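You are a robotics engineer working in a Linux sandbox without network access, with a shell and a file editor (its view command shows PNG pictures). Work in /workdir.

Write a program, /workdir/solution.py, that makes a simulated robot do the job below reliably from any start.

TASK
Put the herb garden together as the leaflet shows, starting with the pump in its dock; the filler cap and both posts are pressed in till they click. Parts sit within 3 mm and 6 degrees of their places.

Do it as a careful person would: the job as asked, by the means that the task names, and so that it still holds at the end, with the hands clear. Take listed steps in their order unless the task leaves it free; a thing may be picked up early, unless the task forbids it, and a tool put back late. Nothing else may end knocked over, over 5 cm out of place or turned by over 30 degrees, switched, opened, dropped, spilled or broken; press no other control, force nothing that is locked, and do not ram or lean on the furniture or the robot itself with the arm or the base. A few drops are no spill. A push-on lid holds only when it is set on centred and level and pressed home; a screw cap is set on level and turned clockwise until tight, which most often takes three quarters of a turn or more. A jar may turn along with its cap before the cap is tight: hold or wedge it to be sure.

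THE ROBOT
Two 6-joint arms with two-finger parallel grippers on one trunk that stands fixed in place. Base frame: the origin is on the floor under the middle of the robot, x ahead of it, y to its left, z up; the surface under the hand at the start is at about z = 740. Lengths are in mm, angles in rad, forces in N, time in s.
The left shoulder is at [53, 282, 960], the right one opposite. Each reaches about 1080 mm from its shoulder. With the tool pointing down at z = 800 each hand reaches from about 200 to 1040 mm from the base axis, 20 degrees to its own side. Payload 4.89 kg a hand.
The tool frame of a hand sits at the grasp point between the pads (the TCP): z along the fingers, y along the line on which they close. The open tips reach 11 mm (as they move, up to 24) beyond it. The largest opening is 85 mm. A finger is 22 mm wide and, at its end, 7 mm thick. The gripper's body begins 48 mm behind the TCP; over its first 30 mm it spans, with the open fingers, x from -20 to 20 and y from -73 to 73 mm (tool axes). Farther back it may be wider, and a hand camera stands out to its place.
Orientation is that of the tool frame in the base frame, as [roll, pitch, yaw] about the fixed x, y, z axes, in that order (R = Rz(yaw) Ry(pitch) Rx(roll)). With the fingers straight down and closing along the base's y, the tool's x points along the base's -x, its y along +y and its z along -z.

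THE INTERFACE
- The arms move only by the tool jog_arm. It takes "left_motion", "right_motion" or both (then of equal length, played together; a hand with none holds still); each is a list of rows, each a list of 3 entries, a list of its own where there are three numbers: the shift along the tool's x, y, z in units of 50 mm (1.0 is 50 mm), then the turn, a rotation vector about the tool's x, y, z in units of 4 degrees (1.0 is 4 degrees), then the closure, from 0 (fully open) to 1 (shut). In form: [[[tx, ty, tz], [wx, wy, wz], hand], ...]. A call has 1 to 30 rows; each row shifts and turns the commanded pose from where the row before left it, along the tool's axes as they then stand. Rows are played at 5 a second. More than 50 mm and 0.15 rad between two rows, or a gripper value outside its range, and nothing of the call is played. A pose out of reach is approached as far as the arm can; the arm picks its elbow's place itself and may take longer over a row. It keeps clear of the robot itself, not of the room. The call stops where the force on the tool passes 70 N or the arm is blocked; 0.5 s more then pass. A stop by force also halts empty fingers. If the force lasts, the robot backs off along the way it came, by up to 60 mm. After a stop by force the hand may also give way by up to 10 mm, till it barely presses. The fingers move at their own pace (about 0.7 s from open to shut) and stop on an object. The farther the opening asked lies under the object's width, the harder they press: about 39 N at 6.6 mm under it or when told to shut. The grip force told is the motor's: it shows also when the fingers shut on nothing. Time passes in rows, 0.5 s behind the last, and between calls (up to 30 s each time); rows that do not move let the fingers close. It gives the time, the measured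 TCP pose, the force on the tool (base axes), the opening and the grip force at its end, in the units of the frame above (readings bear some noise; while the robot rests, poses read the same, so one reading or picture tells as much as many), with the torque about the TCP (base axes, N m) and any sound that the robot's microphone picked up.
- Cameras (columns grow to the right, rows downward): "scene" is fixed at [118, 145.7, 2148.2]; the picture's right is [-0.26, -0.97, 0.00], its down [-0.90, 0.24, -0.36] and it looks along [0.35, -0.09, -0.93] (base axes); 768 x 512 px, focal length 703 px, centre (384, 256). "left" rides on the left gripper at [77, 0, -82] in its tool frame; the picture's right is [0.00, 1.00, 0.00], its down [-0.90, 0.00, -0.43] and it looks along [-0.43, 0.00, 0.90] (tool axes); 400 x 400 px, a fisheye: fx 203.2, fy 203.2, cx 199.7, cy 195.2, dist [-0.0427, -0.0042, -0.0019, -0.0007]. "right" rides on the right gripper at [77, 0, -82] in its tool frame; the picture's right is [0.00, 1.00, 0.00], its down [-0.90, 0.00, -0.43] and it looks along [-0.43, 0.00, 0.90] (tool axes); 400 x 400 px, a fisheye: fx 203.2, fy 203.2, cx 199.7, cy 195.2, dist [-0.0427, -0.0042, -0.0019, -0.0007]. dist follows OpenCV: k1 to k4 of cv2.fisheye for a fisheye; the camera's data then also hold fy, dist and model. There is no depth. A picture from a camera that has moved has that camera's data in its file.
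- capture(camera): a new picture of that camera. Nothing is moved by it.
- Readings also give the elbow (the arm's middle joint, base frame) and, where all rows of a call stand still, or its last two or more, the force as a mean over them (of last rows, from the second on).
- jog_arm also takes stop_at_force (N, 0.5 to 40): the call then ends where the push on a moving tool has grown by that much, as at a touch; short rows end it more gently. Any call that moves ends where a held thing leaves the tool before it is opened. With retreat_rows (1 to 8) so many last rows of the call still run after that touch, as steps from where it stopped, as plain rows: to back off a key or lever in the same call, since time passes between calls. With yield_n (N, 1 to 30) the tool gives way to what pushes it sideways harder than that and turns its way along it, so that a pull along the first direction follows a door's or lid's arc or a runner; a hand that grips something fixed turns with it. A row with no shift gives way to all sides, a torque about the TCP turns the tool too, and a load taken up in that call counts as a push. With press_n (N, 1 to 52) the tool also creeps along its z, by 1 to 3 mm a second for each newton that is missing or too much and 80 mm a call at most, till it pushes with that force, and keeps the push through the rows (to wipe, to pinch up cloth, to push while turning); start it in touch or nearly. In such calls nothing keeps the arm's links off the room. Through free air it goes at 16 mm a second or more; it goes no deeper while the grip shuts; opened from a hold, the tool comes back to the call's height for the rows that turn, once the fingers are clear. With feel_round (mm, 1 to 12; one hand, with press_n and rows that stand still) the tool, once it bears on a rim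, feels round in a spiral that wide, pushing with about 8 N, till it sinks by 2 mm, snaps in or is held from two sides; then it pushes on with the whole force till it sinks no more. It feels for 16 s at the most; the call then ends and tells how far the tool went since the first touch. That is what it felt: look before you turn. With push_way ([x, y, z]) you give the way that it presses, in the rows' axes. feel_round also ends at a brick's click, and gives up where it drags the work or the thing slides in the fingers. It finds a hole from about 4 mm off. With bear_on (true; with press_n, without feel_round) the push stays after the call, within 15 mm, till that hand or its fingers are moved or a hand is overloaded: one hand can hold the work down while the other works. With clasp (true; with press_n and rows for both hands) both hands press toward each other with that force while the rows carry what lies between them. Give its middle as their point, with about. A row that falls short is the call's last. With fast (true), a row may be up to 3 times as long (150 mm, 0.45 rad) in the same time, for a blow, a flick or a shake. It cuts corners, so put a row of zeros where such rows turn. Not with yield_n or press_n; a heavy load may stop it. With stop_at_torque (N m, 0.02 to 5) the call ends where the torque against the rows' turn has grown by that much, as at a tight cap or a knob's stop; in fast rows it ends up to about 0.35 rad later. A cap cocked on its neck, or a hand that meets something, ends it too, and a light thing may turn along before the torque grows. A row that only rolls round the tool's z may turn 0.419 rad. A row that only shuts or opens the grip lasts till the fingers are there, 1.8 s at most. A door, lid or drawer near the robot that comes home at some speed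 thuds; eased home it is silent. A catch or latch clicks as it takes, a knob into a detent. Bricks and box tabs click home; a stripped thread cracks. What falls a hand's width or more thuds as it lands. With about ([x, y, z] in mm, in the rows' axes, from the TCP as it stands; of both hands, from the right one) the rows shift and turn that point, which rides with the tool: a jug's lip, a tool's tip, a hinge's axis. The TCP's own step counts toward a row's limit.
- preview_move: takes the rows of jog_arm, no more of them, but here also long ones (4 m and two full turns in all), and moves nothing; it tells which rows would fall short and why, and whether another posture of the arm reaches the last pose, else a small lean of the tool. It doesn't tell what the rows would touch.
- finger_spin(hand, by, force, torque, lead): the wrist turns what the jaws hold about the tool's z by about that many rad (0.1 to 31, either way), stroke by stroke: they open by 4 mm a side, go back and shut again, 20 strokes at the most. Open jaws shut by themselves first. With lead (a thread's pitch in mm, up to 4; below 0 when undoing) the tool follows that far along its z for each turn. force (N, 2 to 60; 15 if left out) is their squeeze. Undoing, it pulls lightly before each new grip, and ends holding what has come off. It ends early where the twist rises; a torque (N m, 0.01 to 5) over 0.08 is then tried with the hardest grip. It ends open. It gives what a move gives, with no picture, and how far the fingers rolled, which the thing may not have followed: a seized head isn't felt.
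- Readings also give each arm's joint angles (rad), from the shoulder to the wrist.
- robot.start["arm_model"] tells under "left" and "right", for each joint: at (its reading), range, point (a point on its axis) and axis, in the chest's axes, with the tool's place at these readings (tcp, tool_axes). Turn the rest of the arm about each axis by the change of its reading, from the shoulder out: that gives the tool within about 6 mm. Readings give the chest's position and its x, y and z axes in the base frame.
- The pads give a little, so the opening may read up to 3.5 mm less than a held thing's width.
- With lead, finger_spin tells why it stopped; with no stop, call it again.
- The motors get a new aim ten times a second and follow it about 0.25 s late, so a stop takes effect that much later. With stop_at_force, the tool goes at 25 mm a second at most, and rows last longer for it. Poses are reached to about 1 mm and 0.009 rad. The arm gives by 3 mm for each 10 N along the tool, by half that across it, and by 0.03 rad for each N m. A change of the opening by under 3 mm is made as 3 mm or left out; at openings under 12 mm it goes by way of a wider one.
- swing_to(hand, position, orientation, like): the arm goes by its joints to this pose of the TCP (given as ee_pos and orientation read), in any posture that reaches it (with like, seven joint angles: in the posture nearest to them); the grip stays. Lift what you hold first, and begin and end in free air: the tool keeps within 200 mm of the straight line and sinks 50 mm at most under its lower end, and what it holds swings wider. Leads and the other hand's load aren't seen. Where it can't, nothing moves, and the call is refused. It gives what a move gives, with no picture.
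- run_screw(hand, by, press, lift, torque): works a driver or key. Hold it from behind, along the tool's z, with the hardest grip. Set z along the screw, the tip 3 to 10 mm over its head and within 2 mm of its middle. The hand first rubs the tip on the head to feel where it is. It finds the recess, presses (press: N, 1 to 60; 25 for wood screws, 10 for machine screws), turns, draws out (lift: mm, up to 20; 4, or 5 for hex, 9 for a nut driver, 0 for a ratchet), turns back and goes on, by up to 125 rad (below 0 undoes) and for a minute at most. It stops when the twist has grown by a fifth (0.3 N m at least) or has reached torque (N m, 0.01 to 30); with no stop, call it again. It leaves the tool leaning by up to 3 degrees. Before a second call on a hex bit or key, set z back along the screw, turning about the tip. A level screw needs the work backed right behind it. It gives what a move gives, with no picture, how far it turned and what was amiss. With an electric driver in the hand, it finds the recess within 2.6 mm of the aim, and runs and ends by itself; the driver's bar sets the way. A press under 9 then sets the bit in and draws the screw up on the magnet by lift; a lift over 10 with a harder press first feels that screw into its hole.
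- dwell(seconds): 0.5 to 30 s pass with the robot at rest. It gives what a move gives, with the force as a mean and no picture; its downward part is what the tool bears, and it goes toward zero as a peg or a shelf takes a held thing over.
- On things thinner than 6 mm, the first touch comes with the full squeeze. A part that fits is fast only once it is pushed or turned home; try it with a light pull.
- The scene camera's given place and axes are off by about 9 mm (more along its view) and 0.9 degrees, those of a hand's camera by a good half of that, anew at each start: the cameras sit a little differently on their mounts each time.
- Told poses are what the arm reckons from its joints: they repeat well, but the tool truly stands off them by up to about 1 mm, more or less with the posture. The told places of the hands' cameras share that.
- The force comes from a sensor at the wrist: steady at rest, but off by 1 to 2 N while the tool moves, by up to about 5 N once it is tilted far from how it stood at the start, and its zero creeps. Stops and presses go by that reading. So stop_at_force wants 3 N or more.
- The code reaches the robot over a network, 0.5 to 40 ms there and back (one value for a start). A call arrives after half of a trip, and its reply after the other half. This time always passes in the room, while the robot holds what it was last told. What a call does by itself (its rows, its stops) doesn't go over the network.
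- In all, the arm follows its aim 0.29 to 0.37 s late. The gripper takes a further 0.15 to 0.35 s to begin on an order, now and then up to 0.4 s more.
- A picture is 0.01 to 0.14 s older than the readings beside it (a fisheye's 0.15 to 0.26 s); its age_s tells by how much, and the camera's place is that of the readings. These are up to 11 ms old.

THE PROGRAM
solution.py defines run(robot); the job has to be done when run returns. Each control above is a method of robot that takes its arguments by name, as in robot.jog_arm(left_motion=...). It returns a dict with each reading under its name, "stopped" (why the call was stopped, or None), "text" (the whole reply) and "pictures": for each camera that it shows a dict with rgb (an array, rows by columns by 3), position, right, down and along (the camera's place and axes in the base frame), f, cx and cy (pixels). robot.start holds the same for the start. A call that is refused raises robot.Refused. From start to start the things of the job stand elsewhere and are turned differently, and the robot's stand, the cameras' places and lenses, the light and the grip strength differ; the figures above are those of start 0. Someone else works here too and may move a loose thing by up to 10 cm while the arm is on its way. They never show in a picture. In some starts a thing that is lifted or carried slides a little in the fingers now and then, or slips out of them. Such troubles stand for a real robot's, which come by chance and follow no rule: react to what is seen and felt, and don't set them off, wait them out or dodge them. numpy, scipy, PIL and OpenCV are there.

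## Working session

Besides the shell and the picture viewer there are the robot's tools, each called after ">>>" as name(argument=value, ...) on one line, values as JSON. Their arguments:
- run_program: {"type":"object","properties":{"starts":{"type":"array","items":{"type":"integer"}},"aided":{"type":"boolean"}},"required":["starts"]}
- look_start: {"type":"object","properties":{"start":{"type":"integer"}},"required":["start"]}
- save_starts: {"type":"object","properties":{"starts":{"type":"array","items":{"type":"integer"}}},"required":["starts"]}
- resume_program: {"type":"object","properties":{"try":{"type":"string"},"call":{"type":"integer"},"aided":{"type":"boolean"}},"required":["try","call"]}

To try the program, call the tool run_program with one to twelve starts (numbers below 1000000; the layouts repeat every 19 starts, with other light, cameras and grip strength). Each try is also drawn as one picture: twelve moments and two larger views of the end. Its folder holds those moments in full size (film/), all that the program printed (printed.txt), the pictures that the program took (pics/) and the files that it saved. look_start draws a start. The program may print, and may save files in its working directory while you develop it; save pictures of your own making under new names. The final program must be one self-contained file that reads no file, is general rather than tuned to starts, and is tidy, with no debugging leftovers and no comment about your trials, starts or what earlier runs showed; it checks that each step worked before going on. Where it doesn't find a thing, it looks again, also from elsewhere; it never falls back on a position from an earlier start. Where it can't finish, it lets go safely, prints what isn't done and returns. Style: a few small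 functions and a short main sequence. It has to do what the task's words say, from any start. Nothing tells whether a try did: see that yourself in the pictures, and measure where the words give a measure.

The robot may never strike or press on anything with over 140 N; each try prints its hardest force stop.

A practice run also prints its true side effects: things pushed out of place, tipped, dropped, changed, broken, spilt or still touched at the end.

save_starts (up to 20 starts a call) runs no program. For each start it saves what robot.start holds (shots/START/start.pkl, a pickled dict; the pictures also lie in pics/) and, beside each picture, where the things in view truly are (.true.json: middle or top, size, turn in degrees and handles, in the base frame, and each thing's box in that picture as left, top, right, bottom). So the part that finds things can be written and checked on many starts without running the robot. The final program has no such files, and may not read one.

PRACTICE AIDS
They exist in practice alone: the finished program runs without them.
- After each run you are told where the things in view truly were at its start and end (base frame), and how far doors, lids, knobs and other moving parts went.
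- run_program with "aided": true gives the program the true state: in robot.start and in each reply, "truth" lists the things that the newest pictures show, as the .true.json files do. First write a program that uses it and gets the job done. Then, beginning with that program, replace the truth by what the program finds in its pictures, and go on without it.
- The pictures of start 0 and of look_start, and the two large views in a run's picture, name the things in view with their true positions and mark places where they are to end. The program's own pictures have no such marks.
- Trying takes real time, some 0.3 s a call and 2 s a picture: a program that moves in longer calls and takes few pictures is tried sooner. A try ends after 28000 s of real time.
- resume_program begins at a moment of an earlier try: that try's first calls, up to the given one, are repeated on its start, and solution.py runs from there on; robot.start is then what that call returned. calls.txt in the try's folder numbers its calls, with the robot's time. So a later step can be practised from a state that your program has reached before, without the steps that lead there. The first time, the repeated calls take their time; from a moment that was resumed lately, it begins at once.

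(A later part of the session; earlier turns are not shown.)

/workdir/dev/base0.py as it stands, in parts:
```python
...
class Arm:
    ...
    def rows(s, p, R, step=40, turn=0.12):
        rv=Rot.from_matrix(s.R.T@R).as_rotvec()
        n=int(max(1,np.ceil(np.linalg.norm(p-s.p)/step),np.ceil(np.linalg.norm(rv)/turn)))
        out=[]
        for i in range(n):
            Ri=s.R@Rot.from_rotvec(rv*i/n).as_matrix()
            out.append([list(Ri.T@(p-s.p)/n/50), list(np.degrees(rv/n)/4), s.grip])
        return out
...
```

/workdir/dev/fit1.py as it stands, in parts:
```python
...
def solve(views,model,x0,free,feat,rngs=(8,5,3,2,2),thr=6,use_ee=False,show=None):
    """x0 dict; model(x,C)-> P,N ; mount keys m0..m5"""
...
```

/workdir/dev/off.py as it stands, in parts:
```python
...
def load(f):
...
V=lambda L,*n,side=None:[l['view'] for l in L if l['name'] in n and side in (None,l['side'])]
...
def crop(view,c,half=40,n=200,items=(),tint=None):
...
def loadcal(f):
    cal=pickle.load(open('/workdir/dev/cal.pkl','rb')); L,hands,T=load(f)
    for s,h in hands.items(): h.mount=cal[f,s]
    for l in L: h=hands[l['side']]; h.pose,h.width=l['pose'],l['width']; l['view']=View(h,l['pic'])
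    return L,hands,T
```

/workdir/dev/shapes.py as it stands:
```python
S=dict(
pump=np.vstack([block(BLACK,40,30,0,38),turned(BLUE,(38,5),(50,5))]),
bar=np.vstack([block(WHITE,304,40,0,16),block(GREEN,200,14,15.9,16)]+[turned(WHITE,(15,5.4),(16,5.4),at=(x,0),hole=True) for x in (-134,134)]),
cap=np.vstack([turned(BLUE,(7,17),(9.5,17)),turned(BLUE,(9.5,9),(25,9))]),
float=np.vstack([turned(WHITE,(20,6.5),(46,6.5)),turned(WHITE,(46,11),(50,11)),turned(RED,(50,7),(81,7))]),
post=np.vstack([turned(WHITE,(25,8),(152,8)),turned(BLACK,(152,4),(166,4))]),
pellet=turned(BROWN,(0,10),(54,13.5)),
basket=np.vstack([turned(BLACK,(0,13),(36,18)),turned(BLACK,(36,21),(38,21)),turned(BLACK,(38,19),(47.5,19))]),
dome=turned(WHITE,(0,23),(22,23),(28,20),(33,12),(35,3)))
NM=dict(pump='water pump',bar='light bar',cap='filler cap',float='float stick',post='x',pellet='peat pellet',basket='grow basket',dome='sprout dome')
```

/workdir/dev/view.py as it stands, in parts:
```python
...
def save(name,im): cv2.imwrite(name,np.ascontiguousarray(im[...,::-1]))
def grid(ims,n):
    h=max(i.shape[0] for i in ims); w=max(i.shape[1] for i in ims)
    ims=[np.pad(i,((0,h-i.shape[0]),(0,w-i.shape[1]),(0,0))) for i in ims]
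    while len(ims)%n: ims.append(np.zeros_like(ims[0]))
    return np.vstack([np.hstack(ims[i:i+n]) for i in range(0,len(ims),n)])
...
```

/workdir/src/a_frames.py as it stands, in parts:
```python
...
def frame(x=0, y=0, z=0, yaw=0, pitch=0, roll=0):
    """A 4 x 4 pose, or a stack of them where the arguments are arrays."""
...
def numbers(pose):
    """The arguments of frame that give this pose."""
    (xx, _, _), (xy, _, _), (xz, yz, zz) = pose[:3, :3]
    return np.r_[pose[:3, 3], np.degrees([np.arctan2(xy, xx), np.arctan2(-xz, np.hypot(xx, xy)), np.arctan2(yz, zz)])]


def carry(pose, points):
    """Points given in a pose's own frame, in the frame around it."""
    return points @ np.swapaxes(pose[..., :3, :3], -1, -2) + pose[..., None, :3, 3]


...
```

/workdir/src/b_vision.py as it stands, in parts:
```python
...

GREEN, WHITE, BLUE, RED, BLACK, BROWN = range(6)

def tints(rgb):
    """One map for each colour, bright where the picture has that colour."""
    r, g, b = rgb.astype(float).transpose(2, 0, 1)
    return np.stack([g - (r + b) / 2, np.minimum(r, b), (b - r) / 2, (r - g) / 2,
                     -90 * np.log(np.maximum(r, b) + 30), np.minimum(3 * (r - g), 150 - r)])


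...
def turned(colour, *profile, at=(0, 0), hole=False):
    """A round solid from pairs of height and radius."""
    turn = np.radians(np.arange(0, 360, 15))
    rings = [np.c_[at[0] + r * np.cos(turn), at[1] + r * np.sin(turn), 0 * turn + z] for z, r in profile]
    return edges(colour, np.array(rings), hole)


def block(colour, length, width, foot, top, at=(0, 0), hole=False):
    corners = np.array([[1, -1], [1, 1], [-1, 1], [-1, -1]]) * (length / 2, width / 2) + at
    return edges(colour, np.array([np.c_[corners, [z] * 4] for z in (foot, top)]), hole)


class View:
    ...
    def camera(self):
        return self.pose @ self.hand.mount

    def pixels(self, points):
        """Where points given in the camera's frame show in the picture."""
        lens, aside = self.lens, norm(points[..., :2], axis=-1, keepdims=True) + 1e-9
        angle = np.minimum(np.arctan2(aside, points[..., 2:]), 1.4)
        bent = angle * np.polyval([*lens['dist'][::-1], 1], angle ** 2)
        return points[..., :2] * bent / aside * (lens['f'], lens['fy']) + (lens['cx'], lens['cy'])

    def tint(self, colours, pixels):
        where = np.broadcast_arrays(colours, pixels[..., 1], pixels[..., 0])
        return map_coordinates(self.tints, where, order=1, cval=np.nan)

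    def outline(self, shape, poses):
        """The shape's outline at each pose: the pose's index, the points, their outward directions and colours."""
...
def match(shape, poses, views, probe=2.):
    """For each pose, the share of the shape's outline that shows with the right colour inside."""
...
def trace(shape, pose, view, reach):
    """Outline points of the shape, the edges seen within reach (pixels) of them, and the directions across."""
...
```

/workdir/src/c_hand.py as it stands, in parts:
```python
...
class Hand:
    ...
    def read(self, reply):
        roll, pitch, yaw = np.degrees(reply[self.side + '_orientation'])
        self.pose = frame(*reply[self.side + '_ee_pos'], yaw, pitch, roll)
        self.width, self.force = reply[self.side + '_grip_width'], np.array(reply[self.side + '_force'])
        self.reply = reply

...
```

View /workdir/tmp/a.png

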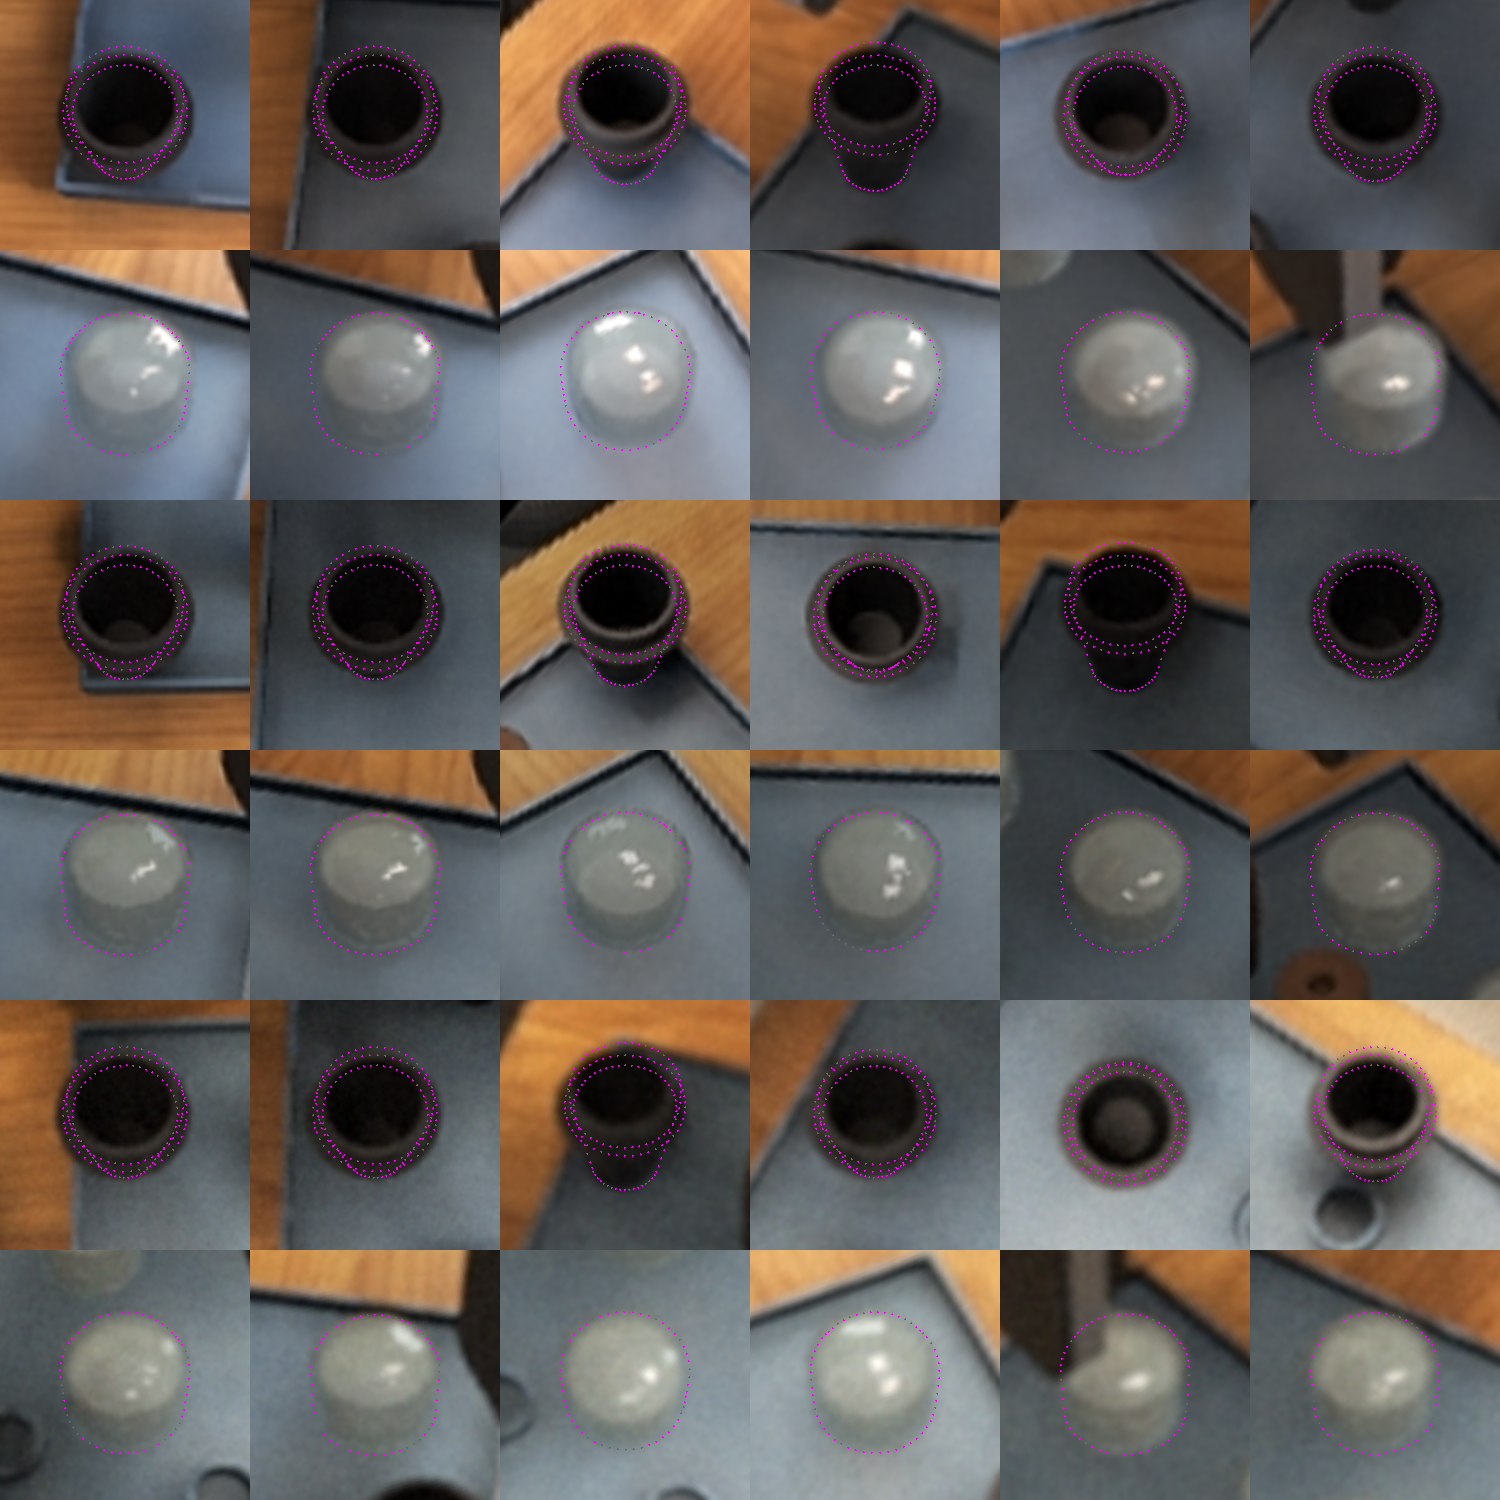

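```bash
cd /workdir && cat >> dev/off.py <<'E'
def dims(build,x0,cases,reaches=(3,2,1.5,1.5),posefree=(0,1,3)):
    """fit shape dimensions over cases [(pose,views)]; build(x) must keep the point count"""
    x=np.array(x0,float); poses=[c[0] for c in cases]
    for reach in reaches:
        sh=build(x); J=[]
        for i in range(len(x)):
            y=x.copy(); y[i]+=1e-3; J.append((build(y)[:,:3]-sh[:,:3])/1e-3)
        J=np.stack(J,-1); rows=[]; rhs=[]; n=len(x); m=len(posefree)
        for ci,(_,vs) in enumerate(cases):
            for v in vs:
                P,F,A=trace(sh,poses[ci],v,reach)
                if not len(P): continue
                k=np.argmin(norm(P[:,None]-sh[None,:,:3],axis=2),1)
                r=lambda Q,p=poses[ci]:((v.pixels(carry(inv(v.camera())@p,Q))-F)*A).sum(1)
                r0=r(P); M=np.zeros((len(P),n+m*len(cases)+1)); M[:,-1]=1
                for i in range(n): M[:,i]=(r(P+J[k,:,i]*.01)-r0)/.01
                for j,a in enumerate(posefree): M[:,n+ci*m+j]=(r(P,poses[ci]@frame(*np.eye(6)[a]*.01))-r0)/.01
                rows.append(M); rhs.append(r0)
        M=np.vstack(rows); r0=np.concatenate(rhs); d=np.zeros(M.shape[1])
        for it in range(10):
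            w=1/(1+((r0+M@d)/.35)**2); d=-np.linalg.solve(M.T@(M*w[:,None])+np.diag([.05]*(len(d)-1)+[1e9]),M.T@(w*r0))
        x+=d[:n]
        for ci in range(len(cases)):
            s=np.zeros(6); s[list(posefree)]=d[n+ci*m:n+ci*m+m]; poses[ci]=poses[ci]@frame(*s)
    print('dims',x.round(2),'median',np.median(abs(r0+M@d)).round(2),len(r0)); return x,poses
def fixcount(build,x0):
    """freeze sample counts by linearising"""
    x0=np.array(x0,float); s0=build(x0); J=[(build(x0+np.eye(len(x0))[i]*1e-5)-s0)/1e-5 for i in range(len(x0))]
    return lambda x:s0+sum(j*d for j,d in zip(J,x-x0))
E
cat > dev/t5.py <<'E'
exec(open('/workdir/dev/off.py').read())
cal=pickle.load(open('/workdir/dev/cal.pkl','rb')); C=[];D=[]
for f in sorted(glob.glob('/workdir/runs/008_*/log.pkl')):
    L,hands,T=loadcal(f); C.append((cal[f,'tank'],V(L,'tankL')+V(L,'over')[1:])); D.append((cal[f,'deck'],V(L,'deck')+V(L,'deck2')[1:2]))
    del L
b=lambda x:np.vstack([block(WHITE,x[0],x[1],0,x[2]),block(BLUE,x[3],x[4],x[5],x[6],at=x[7:9]),block(BLUE,x[9],x[10],x[5],x[6],at=x[7:9],hole=True)])
x0=[310,132,68,38,48,3,11,129,13,32,42]; dims(fixcount(b,x0),x0,C)
b=lambda x:np.vstack([block(GREEN,x[0],x[1],x[2],12)]+[turned(GREEN,(x[2],r),(12,r),at=at,hole=True) for at,r in [((k*x[3],x[4]),x[5]) for k in (-3,-1,1,3)]+[((x[6],x[7]),x[8]),((x[9],x[10]),x[11])]])
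x0=[310,132,8.5,28,22,19.3,-100,-36,7.3,100,-36,13]; dims(fixcount(b,x0),x0,D)
E
python dev/t5.py
```

```text
Traceback (most recent call last):
  File "/workdir/dev/t5.py", line 7, in <module>
    x0=[310,132,68,38,48,3,11,129,13,32,42]; dims(fixcount(b,x0),x0,C)
                                                  ~~~~~~~~^^^^^^
  File "<string>", line 70, in fixcount
ValueError: operands could not be broadcast together with shapes (272,10) (268,10) 
```

```bash
cd /workdir && sed -i 's/13,32,42\]/13,32.2,42]/' dev/t5.py && python dev/t5.py
```

```text
dims [310.2  131.32  66.77  34.43  47.24   4.68  15.89 128.5   12.37  33.89  40.73] median 0.3 2865
dims [309.5  132.12   9.6   27.94  21.89  19.26 -99.95 -36.05   7.09  99.89 -35.98  12.82] median 0.2 19194
```

```bash
cd /workdir && cat > dev/t6.py <<'E'
exec(open('/workdir/dev/off.py').read())
cal=pickle.load(open('/workdir/dev/cal.pkl','rb')); ims=[]
dock=np.vstack([block(BLUE,38,48,3,11,at=(128.5,12.4)),block(BLUE,32,42,3,11,at=(128.5,12.4),hole=True)])
for s in (21,27,34):
    f=f'/workdir/runs/008_start{s}/log.pkl'; L,hands,T=loadcal(f)
    for v in V(L,'tankL')+V(L,'tank')[:3]:
        t=cal[f,'tank' if v.hand is hands['left'] else 'tankR']; ims.append(crop(v,(t@frame(128.5,12.4,7))[:3,3],38,300,[(dock,t)]))
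save('/workdir/tmp/a.png',grid(ims,5))
E
python dev/t6.py
```

```text
(no output)
```

View /workdir/tmp/a.png

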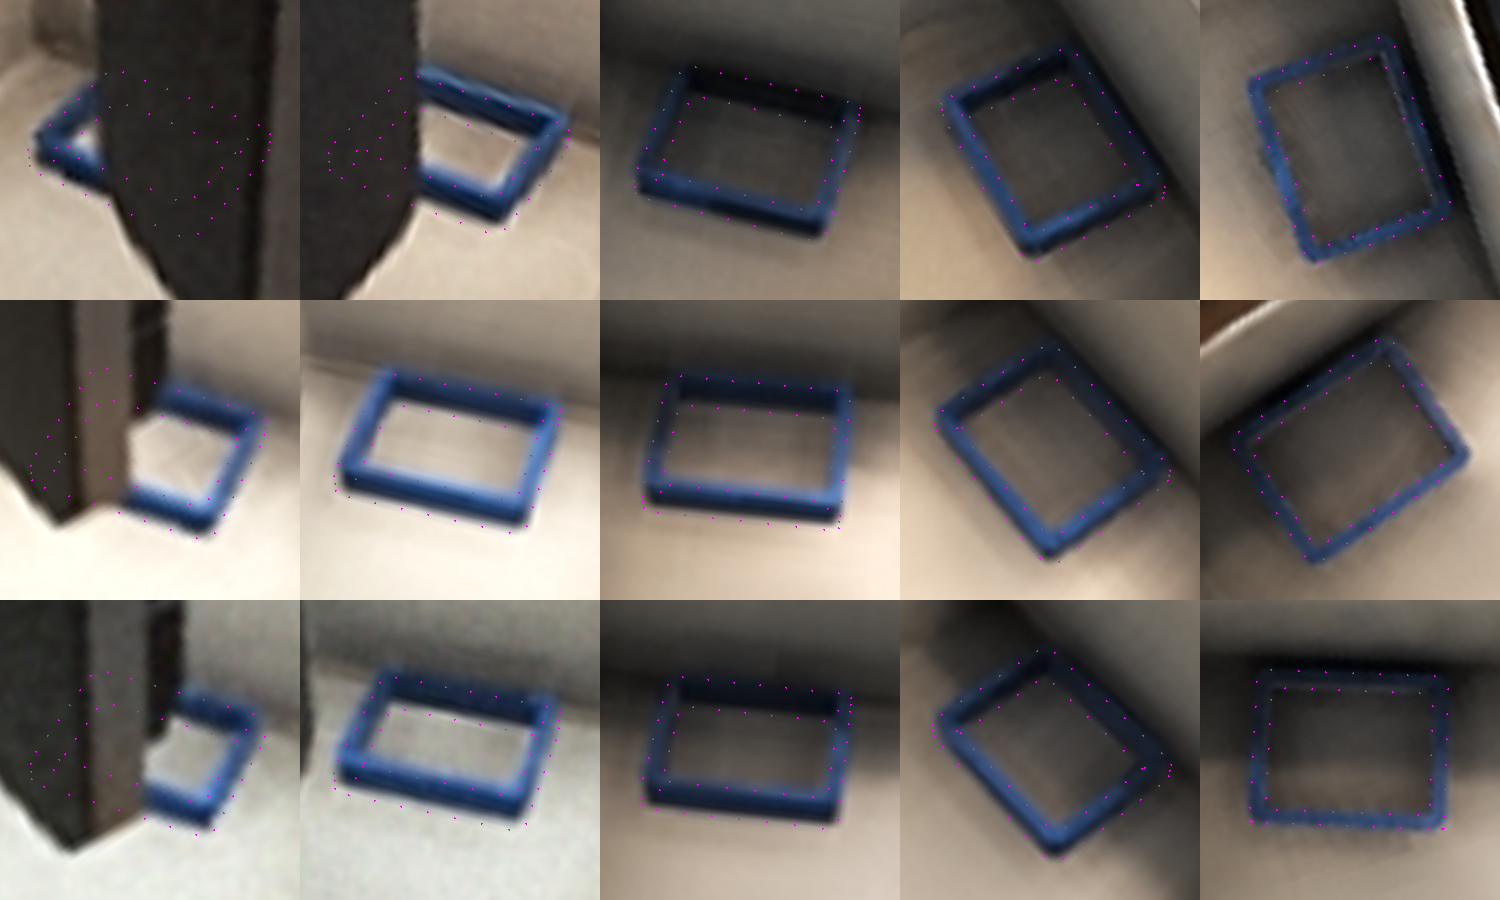

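```bash
cd /workdir && cat > dev/t5.py <<'E'
exec(open('/workdir/dev/off.py').read())
cal=pickle.load(open('/workdir/dev/cal.pkl','rb')); C=[];K=[]
for f in sorted(glob.glob('/workdir/runs/008_*/log.pkl')):
    L,hands,T=loadcal(f); C.append((cal[f,'tank'],V(L,'tankL')+V(L,'over')[1:])); C.append((cal[f,'tankR'],V(L,'tank'))); K.append(f)
    del L
b=lambda x:np.vstack([block(WHITE,x[0],x[1],0,x[2]),block(BLACK,x[3],x[4],x[5],x[6],at=x[7:9]),block(BLACK,x[9],x[10],x[5],x[6],at=x[7:9],hole=True)])
x=[310,132,67,37,47,4,12,128.5,12.4,32.2,42]; B=fixcount(b,x)
for it in range(4):
    x,P=dims(B,x,C,(2,1.5))
    for i,f in enumerate(K):
        C[2*i]=(P[2*i],C[2*i][1]); vs=C[2*i+1][1]; C[2*i+1]=(fit(B(x),P[2*i+1],vs,(3,3,0,1,0,0),(6,6,6,.6,.6,.6)),vs); cal[f,'right']=vs[0].hand.mount; cal[f,'tankR']=C[2*i+1][0]; cal[f,'tank']=P[2*i]
for f in K: print(numbers(cal[f,'tank'])[[0,1,3]],numbers(cal[f,'tankR'])[[0,1,3]])
pickle.dump(cal,open('/workdir/dev/cal.pkl','wb'))
E
python dev/t5.py; python dev/t3.py pellet
```

```text
dims [310.69 131.61  67.2   36.36  46.56   5.51  11.1  127.11  10.97  33.14  43.06] median 0.28 6543
dims [310.32 131.39  67.09  35.99  46.1    6.28  12.03 126.55  10.5   33.05  43.19] median 0.23 6566
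dims [310.2  131.3   66.98  35.8   45.97   6.59  12.4  126.27  10.34  32.95  43.21] median 0.23 6584
dims [310.12 131.23  66.9   35.73  45.89   6.69  12.52 126.15  10.27  32.91  43.2 ] median 0.23 6588
[744.84 -13.91 -89.9 ] [744.89 -13.58 -90.61]
[896.15 -64.18 -90.  ] [895.19 -63.1  -90.58]
[745.03  86.46 -89.94] [745.36  85.9  -91.04]
[ 794.4  -114.49  -89.93] [ 794.9  -113.31  -90.35]
[895.97 -13.2  -89.82] [896.   -12.71 -91.32]
[ 794.91 -114.    -90.05] [ 795.01 -113.06  -90.5 ]
[845.55 -13.2  -89.68] [844.46 -12.9  -89.86]
[ 845.27 -113.61  -89.84] [ 844.78 -113.83  -90.7 ]
[794.5  -14.05 -90.12] [794.07 -13.01 -90.68]
[795.    36.29 -89.77] [794.17  37.14 -89.52]
19 | pellet 0.78 0.78 0.71 0.68 (0.47) [-0.6 -0.8 -0.7] [-0.7 -1.6 -2. ] [-2.9  0.6  3.8] [-2.8 -0.2  0.8] 1
21 | pellet 0.95 0.95 0.89 0.79 (0.45) [-0.1  1.3  1.1] [ 0.  -0.3 -1.1] [ 0.5 -0.1 -0.1] [-0.1 -0.9 -0.4] 1
22 | pellet 0.80 0.72 0.70 0.69 (0.46) [-1.4  0.6  2.4] [-1.8 -1.   2.5] [ 1.4 -2.4 -3.4] [-0.4 -0.7 -1.3] 1
23 | pellet 0.86 0.84 0.81 0.74 (0.48) [-0.8  0.2 -1. ] [-1.4  0.5 -1.2] [-0.5 -0.  -1.3] [-0.1 -0.1 -0.5] 1
25 | pellet 0.86 0.82 0.79 0.73 (0.31) [-0.5  2.2 -0. ] [-0.8  2.  -6.9] [ 0.1 -0.2 -3.4] [-0.8  5.5 -2.1] 1
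26 | pellet 0.93 0.85 0.84 0.74 (0.48) [-0.9  0.6 -0.4] [-1.5 -0.6 -0.8] [-1.4  0.4 -0.3] [-0.  -1.5 -2.7] 1
27 | pellet 0.87 0.86 0.67 0.66 (0.47) [-0.1  0.1 -3. ] [ 0.3  0.4 -0.2] [ 0.8  0.  -0.6] [-0.3  0.7 -1.4] 1
31 | pellet 0.88 0.82 0.79 0.74 (0.40) [-1.5 -0.9  0.9] [-1.7 -0.4 -0.3] [-2.1  1.1  0.9] [-1.5 -0.5  0.7] 1
34 | pellet 0.88 0.81 0.72 0.52 (0.40) [-1.3  1.1 -1.2] [-1.9 -0.  -1.8] [-0.9 -0.3 -1.6] [ 16.4 126.3 -15.6] 1
37 | pellet 0.83 0.77 0.72 0.56 (0.25) [-2.1  1.   1.3] [1.1 0.4 1.5] [-0.1 -0.2 -0.3] [ 2.   0.6 -4.1] 1
```

```bash
cd /workdir && sed -i 's/^tank=.*/tank=np.vstack([block(WHITE,310,131.4,0,67),block(BLACK,36,46,5,12,at=(127,11))])/; s/8\.5/9.5/g' dev/t1.py && python dev/t1.py | grep tank | cut -c1-150 && cat > dev/t7.py <<'E'
exec(open('/workdir/dev/off.py').read()); exec(open('/workdir/dev/shapes.py').read())
top=turned(WHITE,(22,21.5),(27,19.5),(31,15),(34,7)); I=[];O=[]
for f in sorted(glob.glob('/workdir/runs/008_*/log.pkl')):
    L,hands,T=loadcal(f)
    for t in T:
        if t['name']!='sprout dome': continue
        pose=frame(*t['centre'][:2],744)
        for v in V(L,'tray','hover',side='right'):
            _,P,N,c=v.outline(top,pose[None]); px=lambda k:v.pixels(carry(inv(v.camera())@pose,P+N*k))
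            a,b=px(-5),px(5); ok=np.isfinite(v.tint(c,a)+v.tint(c,b))
            g=lambda u:np.stack([map_coordinates(v.lens['rgb'][...,k].astype(float),[u[:,1],u[:,0]],order=1) for k in range(3)],1)
            if ok.sum()>20 and norm(v.camera()[:3,3]-pose[:3,3])<350: I.append(g(a)[ok]); O.append(g(b)[ok])
pickle.dump((I,O),open('/workdir/dev/domecol.pkl','wb'))
D=np.array([np.median(i-o,0) for i,o in zip(I,O)]); print(len(D)); print(np.percentile(D,[2,10,50,90,98],axis=0)); print(np.percentile(np.array([np.median(i,0) for i in I]),[2,10,50,90,98],axis=0))
def ev(n,f):
    c=np.array([np.mean(np.tanh((f(*i.T)-f(*o.T))/25)) for i,o in zip(I,O)]); print(n,np.percentile(c,[0,2,10,50,90]))
ev('white',lambda r,g,b:np.minimum(r,b))
ev('g-b',lambda r,g,b:3*(g-b))
for a in (0,.3,.6):
  for k in (15,30): ev(f'min {a} {k}',lambda r,g,b:3*np.minimum(g-b,g-r+k)+a*g)
ev('r-b',lambda r,g,b:2*np.minimum(r-b,2*(g-r)+30)+.3*g)
E
python dev/t7.py
```

```text
    tank [744. -16. -90.] [744.92 -14.01 -89.86] [744.65 -13.58 -90.37] [-3.74 -1.77  0.3  -0.04 -0.14 -0.08] [0.8]
    tank [896. -64. -90.] [896.03 -63.77 -89.99] [894.9  -63.09 -90.29] [-1.72  1.84  6.08 -0.05 -0.36 -0.37] [0.78]
    tank [744.  84. -90.] [745.16  86.37 -89.86] [744.69  86.29 -90.19] [ 2.09  0.66 -5.51 -0.01 -0.55  0.12] [0.8]
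    tank [ 796. -116.  -90.] [ 794.55 -116.29  -89.75] [ 794.89 -113.44  -90.32] [ -3.43  -4.08 -12.84  -0.3   -0.39  -0.13] [0.76]
    tank [896. -16. -90.] [896.22 -13.12 -89.86] [895.15 -11.96 -90.59] [-4.88 -3.41 -5.76  0.29  0.07 -0.26] [0.82]
    tank [ 796. -116.  -89.] [ 795.14 -114.15  -89.96] [ 794.67 -113.09  -89.96] [ 1.57 -5.79  4.97  0.16  0.05 -0.42] [0.74]
    tank [848. -16. -90.] [845.61 -13.18 -89.7 ] [844.36 -12.88 -89.82] [-3.69  0.05  7.66  0.13  0.03 -0.8 ] [0.82]
    tank [ 848. -116.  -90.] [ 845.46 -113.61  -89.81] [ 844.63 -113.91  -90.35] [-4.28 -7.   -7.08 -0.15 -0.31 -0.31] [0.76]
    tank [796. -16. -90.] [794.56 -14.01 -90.17] [793.97 -12.98 -90.38] [ 2.39 -1.55 -4.24  0.08  0.15 -0.51] [0.77]
    tank [796.  36. -90.] [795.17  36.07 -89.77] [794.19  37.15 -89.47] [ 1.21  3.1  -0.48  0.03 -0.03  0.02] [0.79]
279
[[16.11 13.56  0.91]
 [23.36 22.01 12.19]
 [37.7  33.66 26.12]
 [60.   57.95 53.21]
 [84.23 75.46 67.58]]
[[105.24 105.59  99.49]
 [114.02 115.38 111.13]
 [133.55 137.59 130.91]
 [159.27 164.   159.76]
 [175.34 176.75 179.13]]
white [0.11 0.33 0.59 0.87 0.93]
g-b [-0.4  -0.09  0.23  0.72  0.89]
min 0 15 [0.38 0.48 0.61 0.77 0.89]
min 0 30 [0.32 0.44 0.57 0.77 0.9 ]
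min 0.3 15 [0.58 0.71 0.81 0.89 0.95]
min 0.3 30 [0.51 0.68 0.8  0.89 0.96]
min 0.6 15 [0.56 0.8  0.89 0.95 0.98]
min 0.6 30 [0.53 0.78 0.87 0.95 0.98]
r-b [0.46 0.63 0.76 0.88 0.96]
```

```bash
cd /workdir && python - <<'E'
s=open('/workdir/src/b_vision.py').read()
s=s.replace("BLACK, BROWN = range(6)","BLACK, BROWN, PALE = range(7)").replace("np.minimum(3 * (r - g), 150 - r)])","np.minimum(3 * (r - g), 150 - r),\n                     3 * np.minimum(g - b, g - r + 15) + 0.6 * g])")
open('/workdir/src/b_vision.py','w').write(s)
E
cat > dev/t8.py <<'E'
exec(open('/workdir/dev/off.py').read()); exec(open('/workdir/dev/shapes.py').read())
C={k:[] for k in ('dome','basket','pellet')}
for f in sorted(glob.glob('/workdir/runs/008_*/log.pkl')):
    L,hands,T=loadcal(f)
    for k in C:
        for t in sorted([t for t in T if t['name']==NM[k]],key=lambda t:-t['centre'][1])[:2]:
            pose=frame(*t['centre'][:2],t['foot_top_z'][0]); C[k].append((pose,[v for v in V(L,'tray','hover',side='right') if norm(v.camera()[:3,3]-pose[:3,3])<330]))
    del L
def go(k,b,x0):
    x,P=dims(fixcount(b,x0),x0,C[k],(2.5,2,1.5,1.5),(0,1)); E=np.array([(p-c[0])[:2,3] for p,c in zip(P,C[k])]); print(k,E.mean(0),E.std(0),np.mean([match(b(x),p[None],c[1])[0] for p,c in zip(P,C[k])]))
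go('dome',lambda x:turned(PALE,(x[0],x[1]),(x[0]+(35-x[0])*.45,x[2]),(x[0]+(35-x[0])*.8,x[3]),(35,4)),[22,21.5,19.3,13])
go('basket',lambda x:turned(BLACK,(x[0]-.1,x[1]),(x[0],x[1])),[47.5,16])
go('basket',lambda x:turned(BLACK,(0,x[0]),(x[1],x[2]),(x[1]+2,x[2]),(47.5,x[3])),[13,36,21,19])
go('pellet',lambda x:turned(BROWN,(0,x[0]),(x[2],x[1])),[10,13.5,54])
E
python dev/t8.py
```

```text
dims [23.78 20.72 19.06 13.01] median 0.44 6063
dome [-0.88 -0.24] [0.8  0.66] 0.839652194292906
dims [46.57 15.57] median 0.3 6549
basket [-0.15  0.38] [0.46 0.54] 0.9743252549534656
dims [13.43 34.67 23.04 14.89] median 0.3 7305
basket [-0.1   0.32] [0.41 0.61] 0.836127519185351
dims [ 9.16 13.86 50.67] median 0.4 7584
pellet [-0.45  0.24] [0.57 0.83] 0.8187804162975085
```

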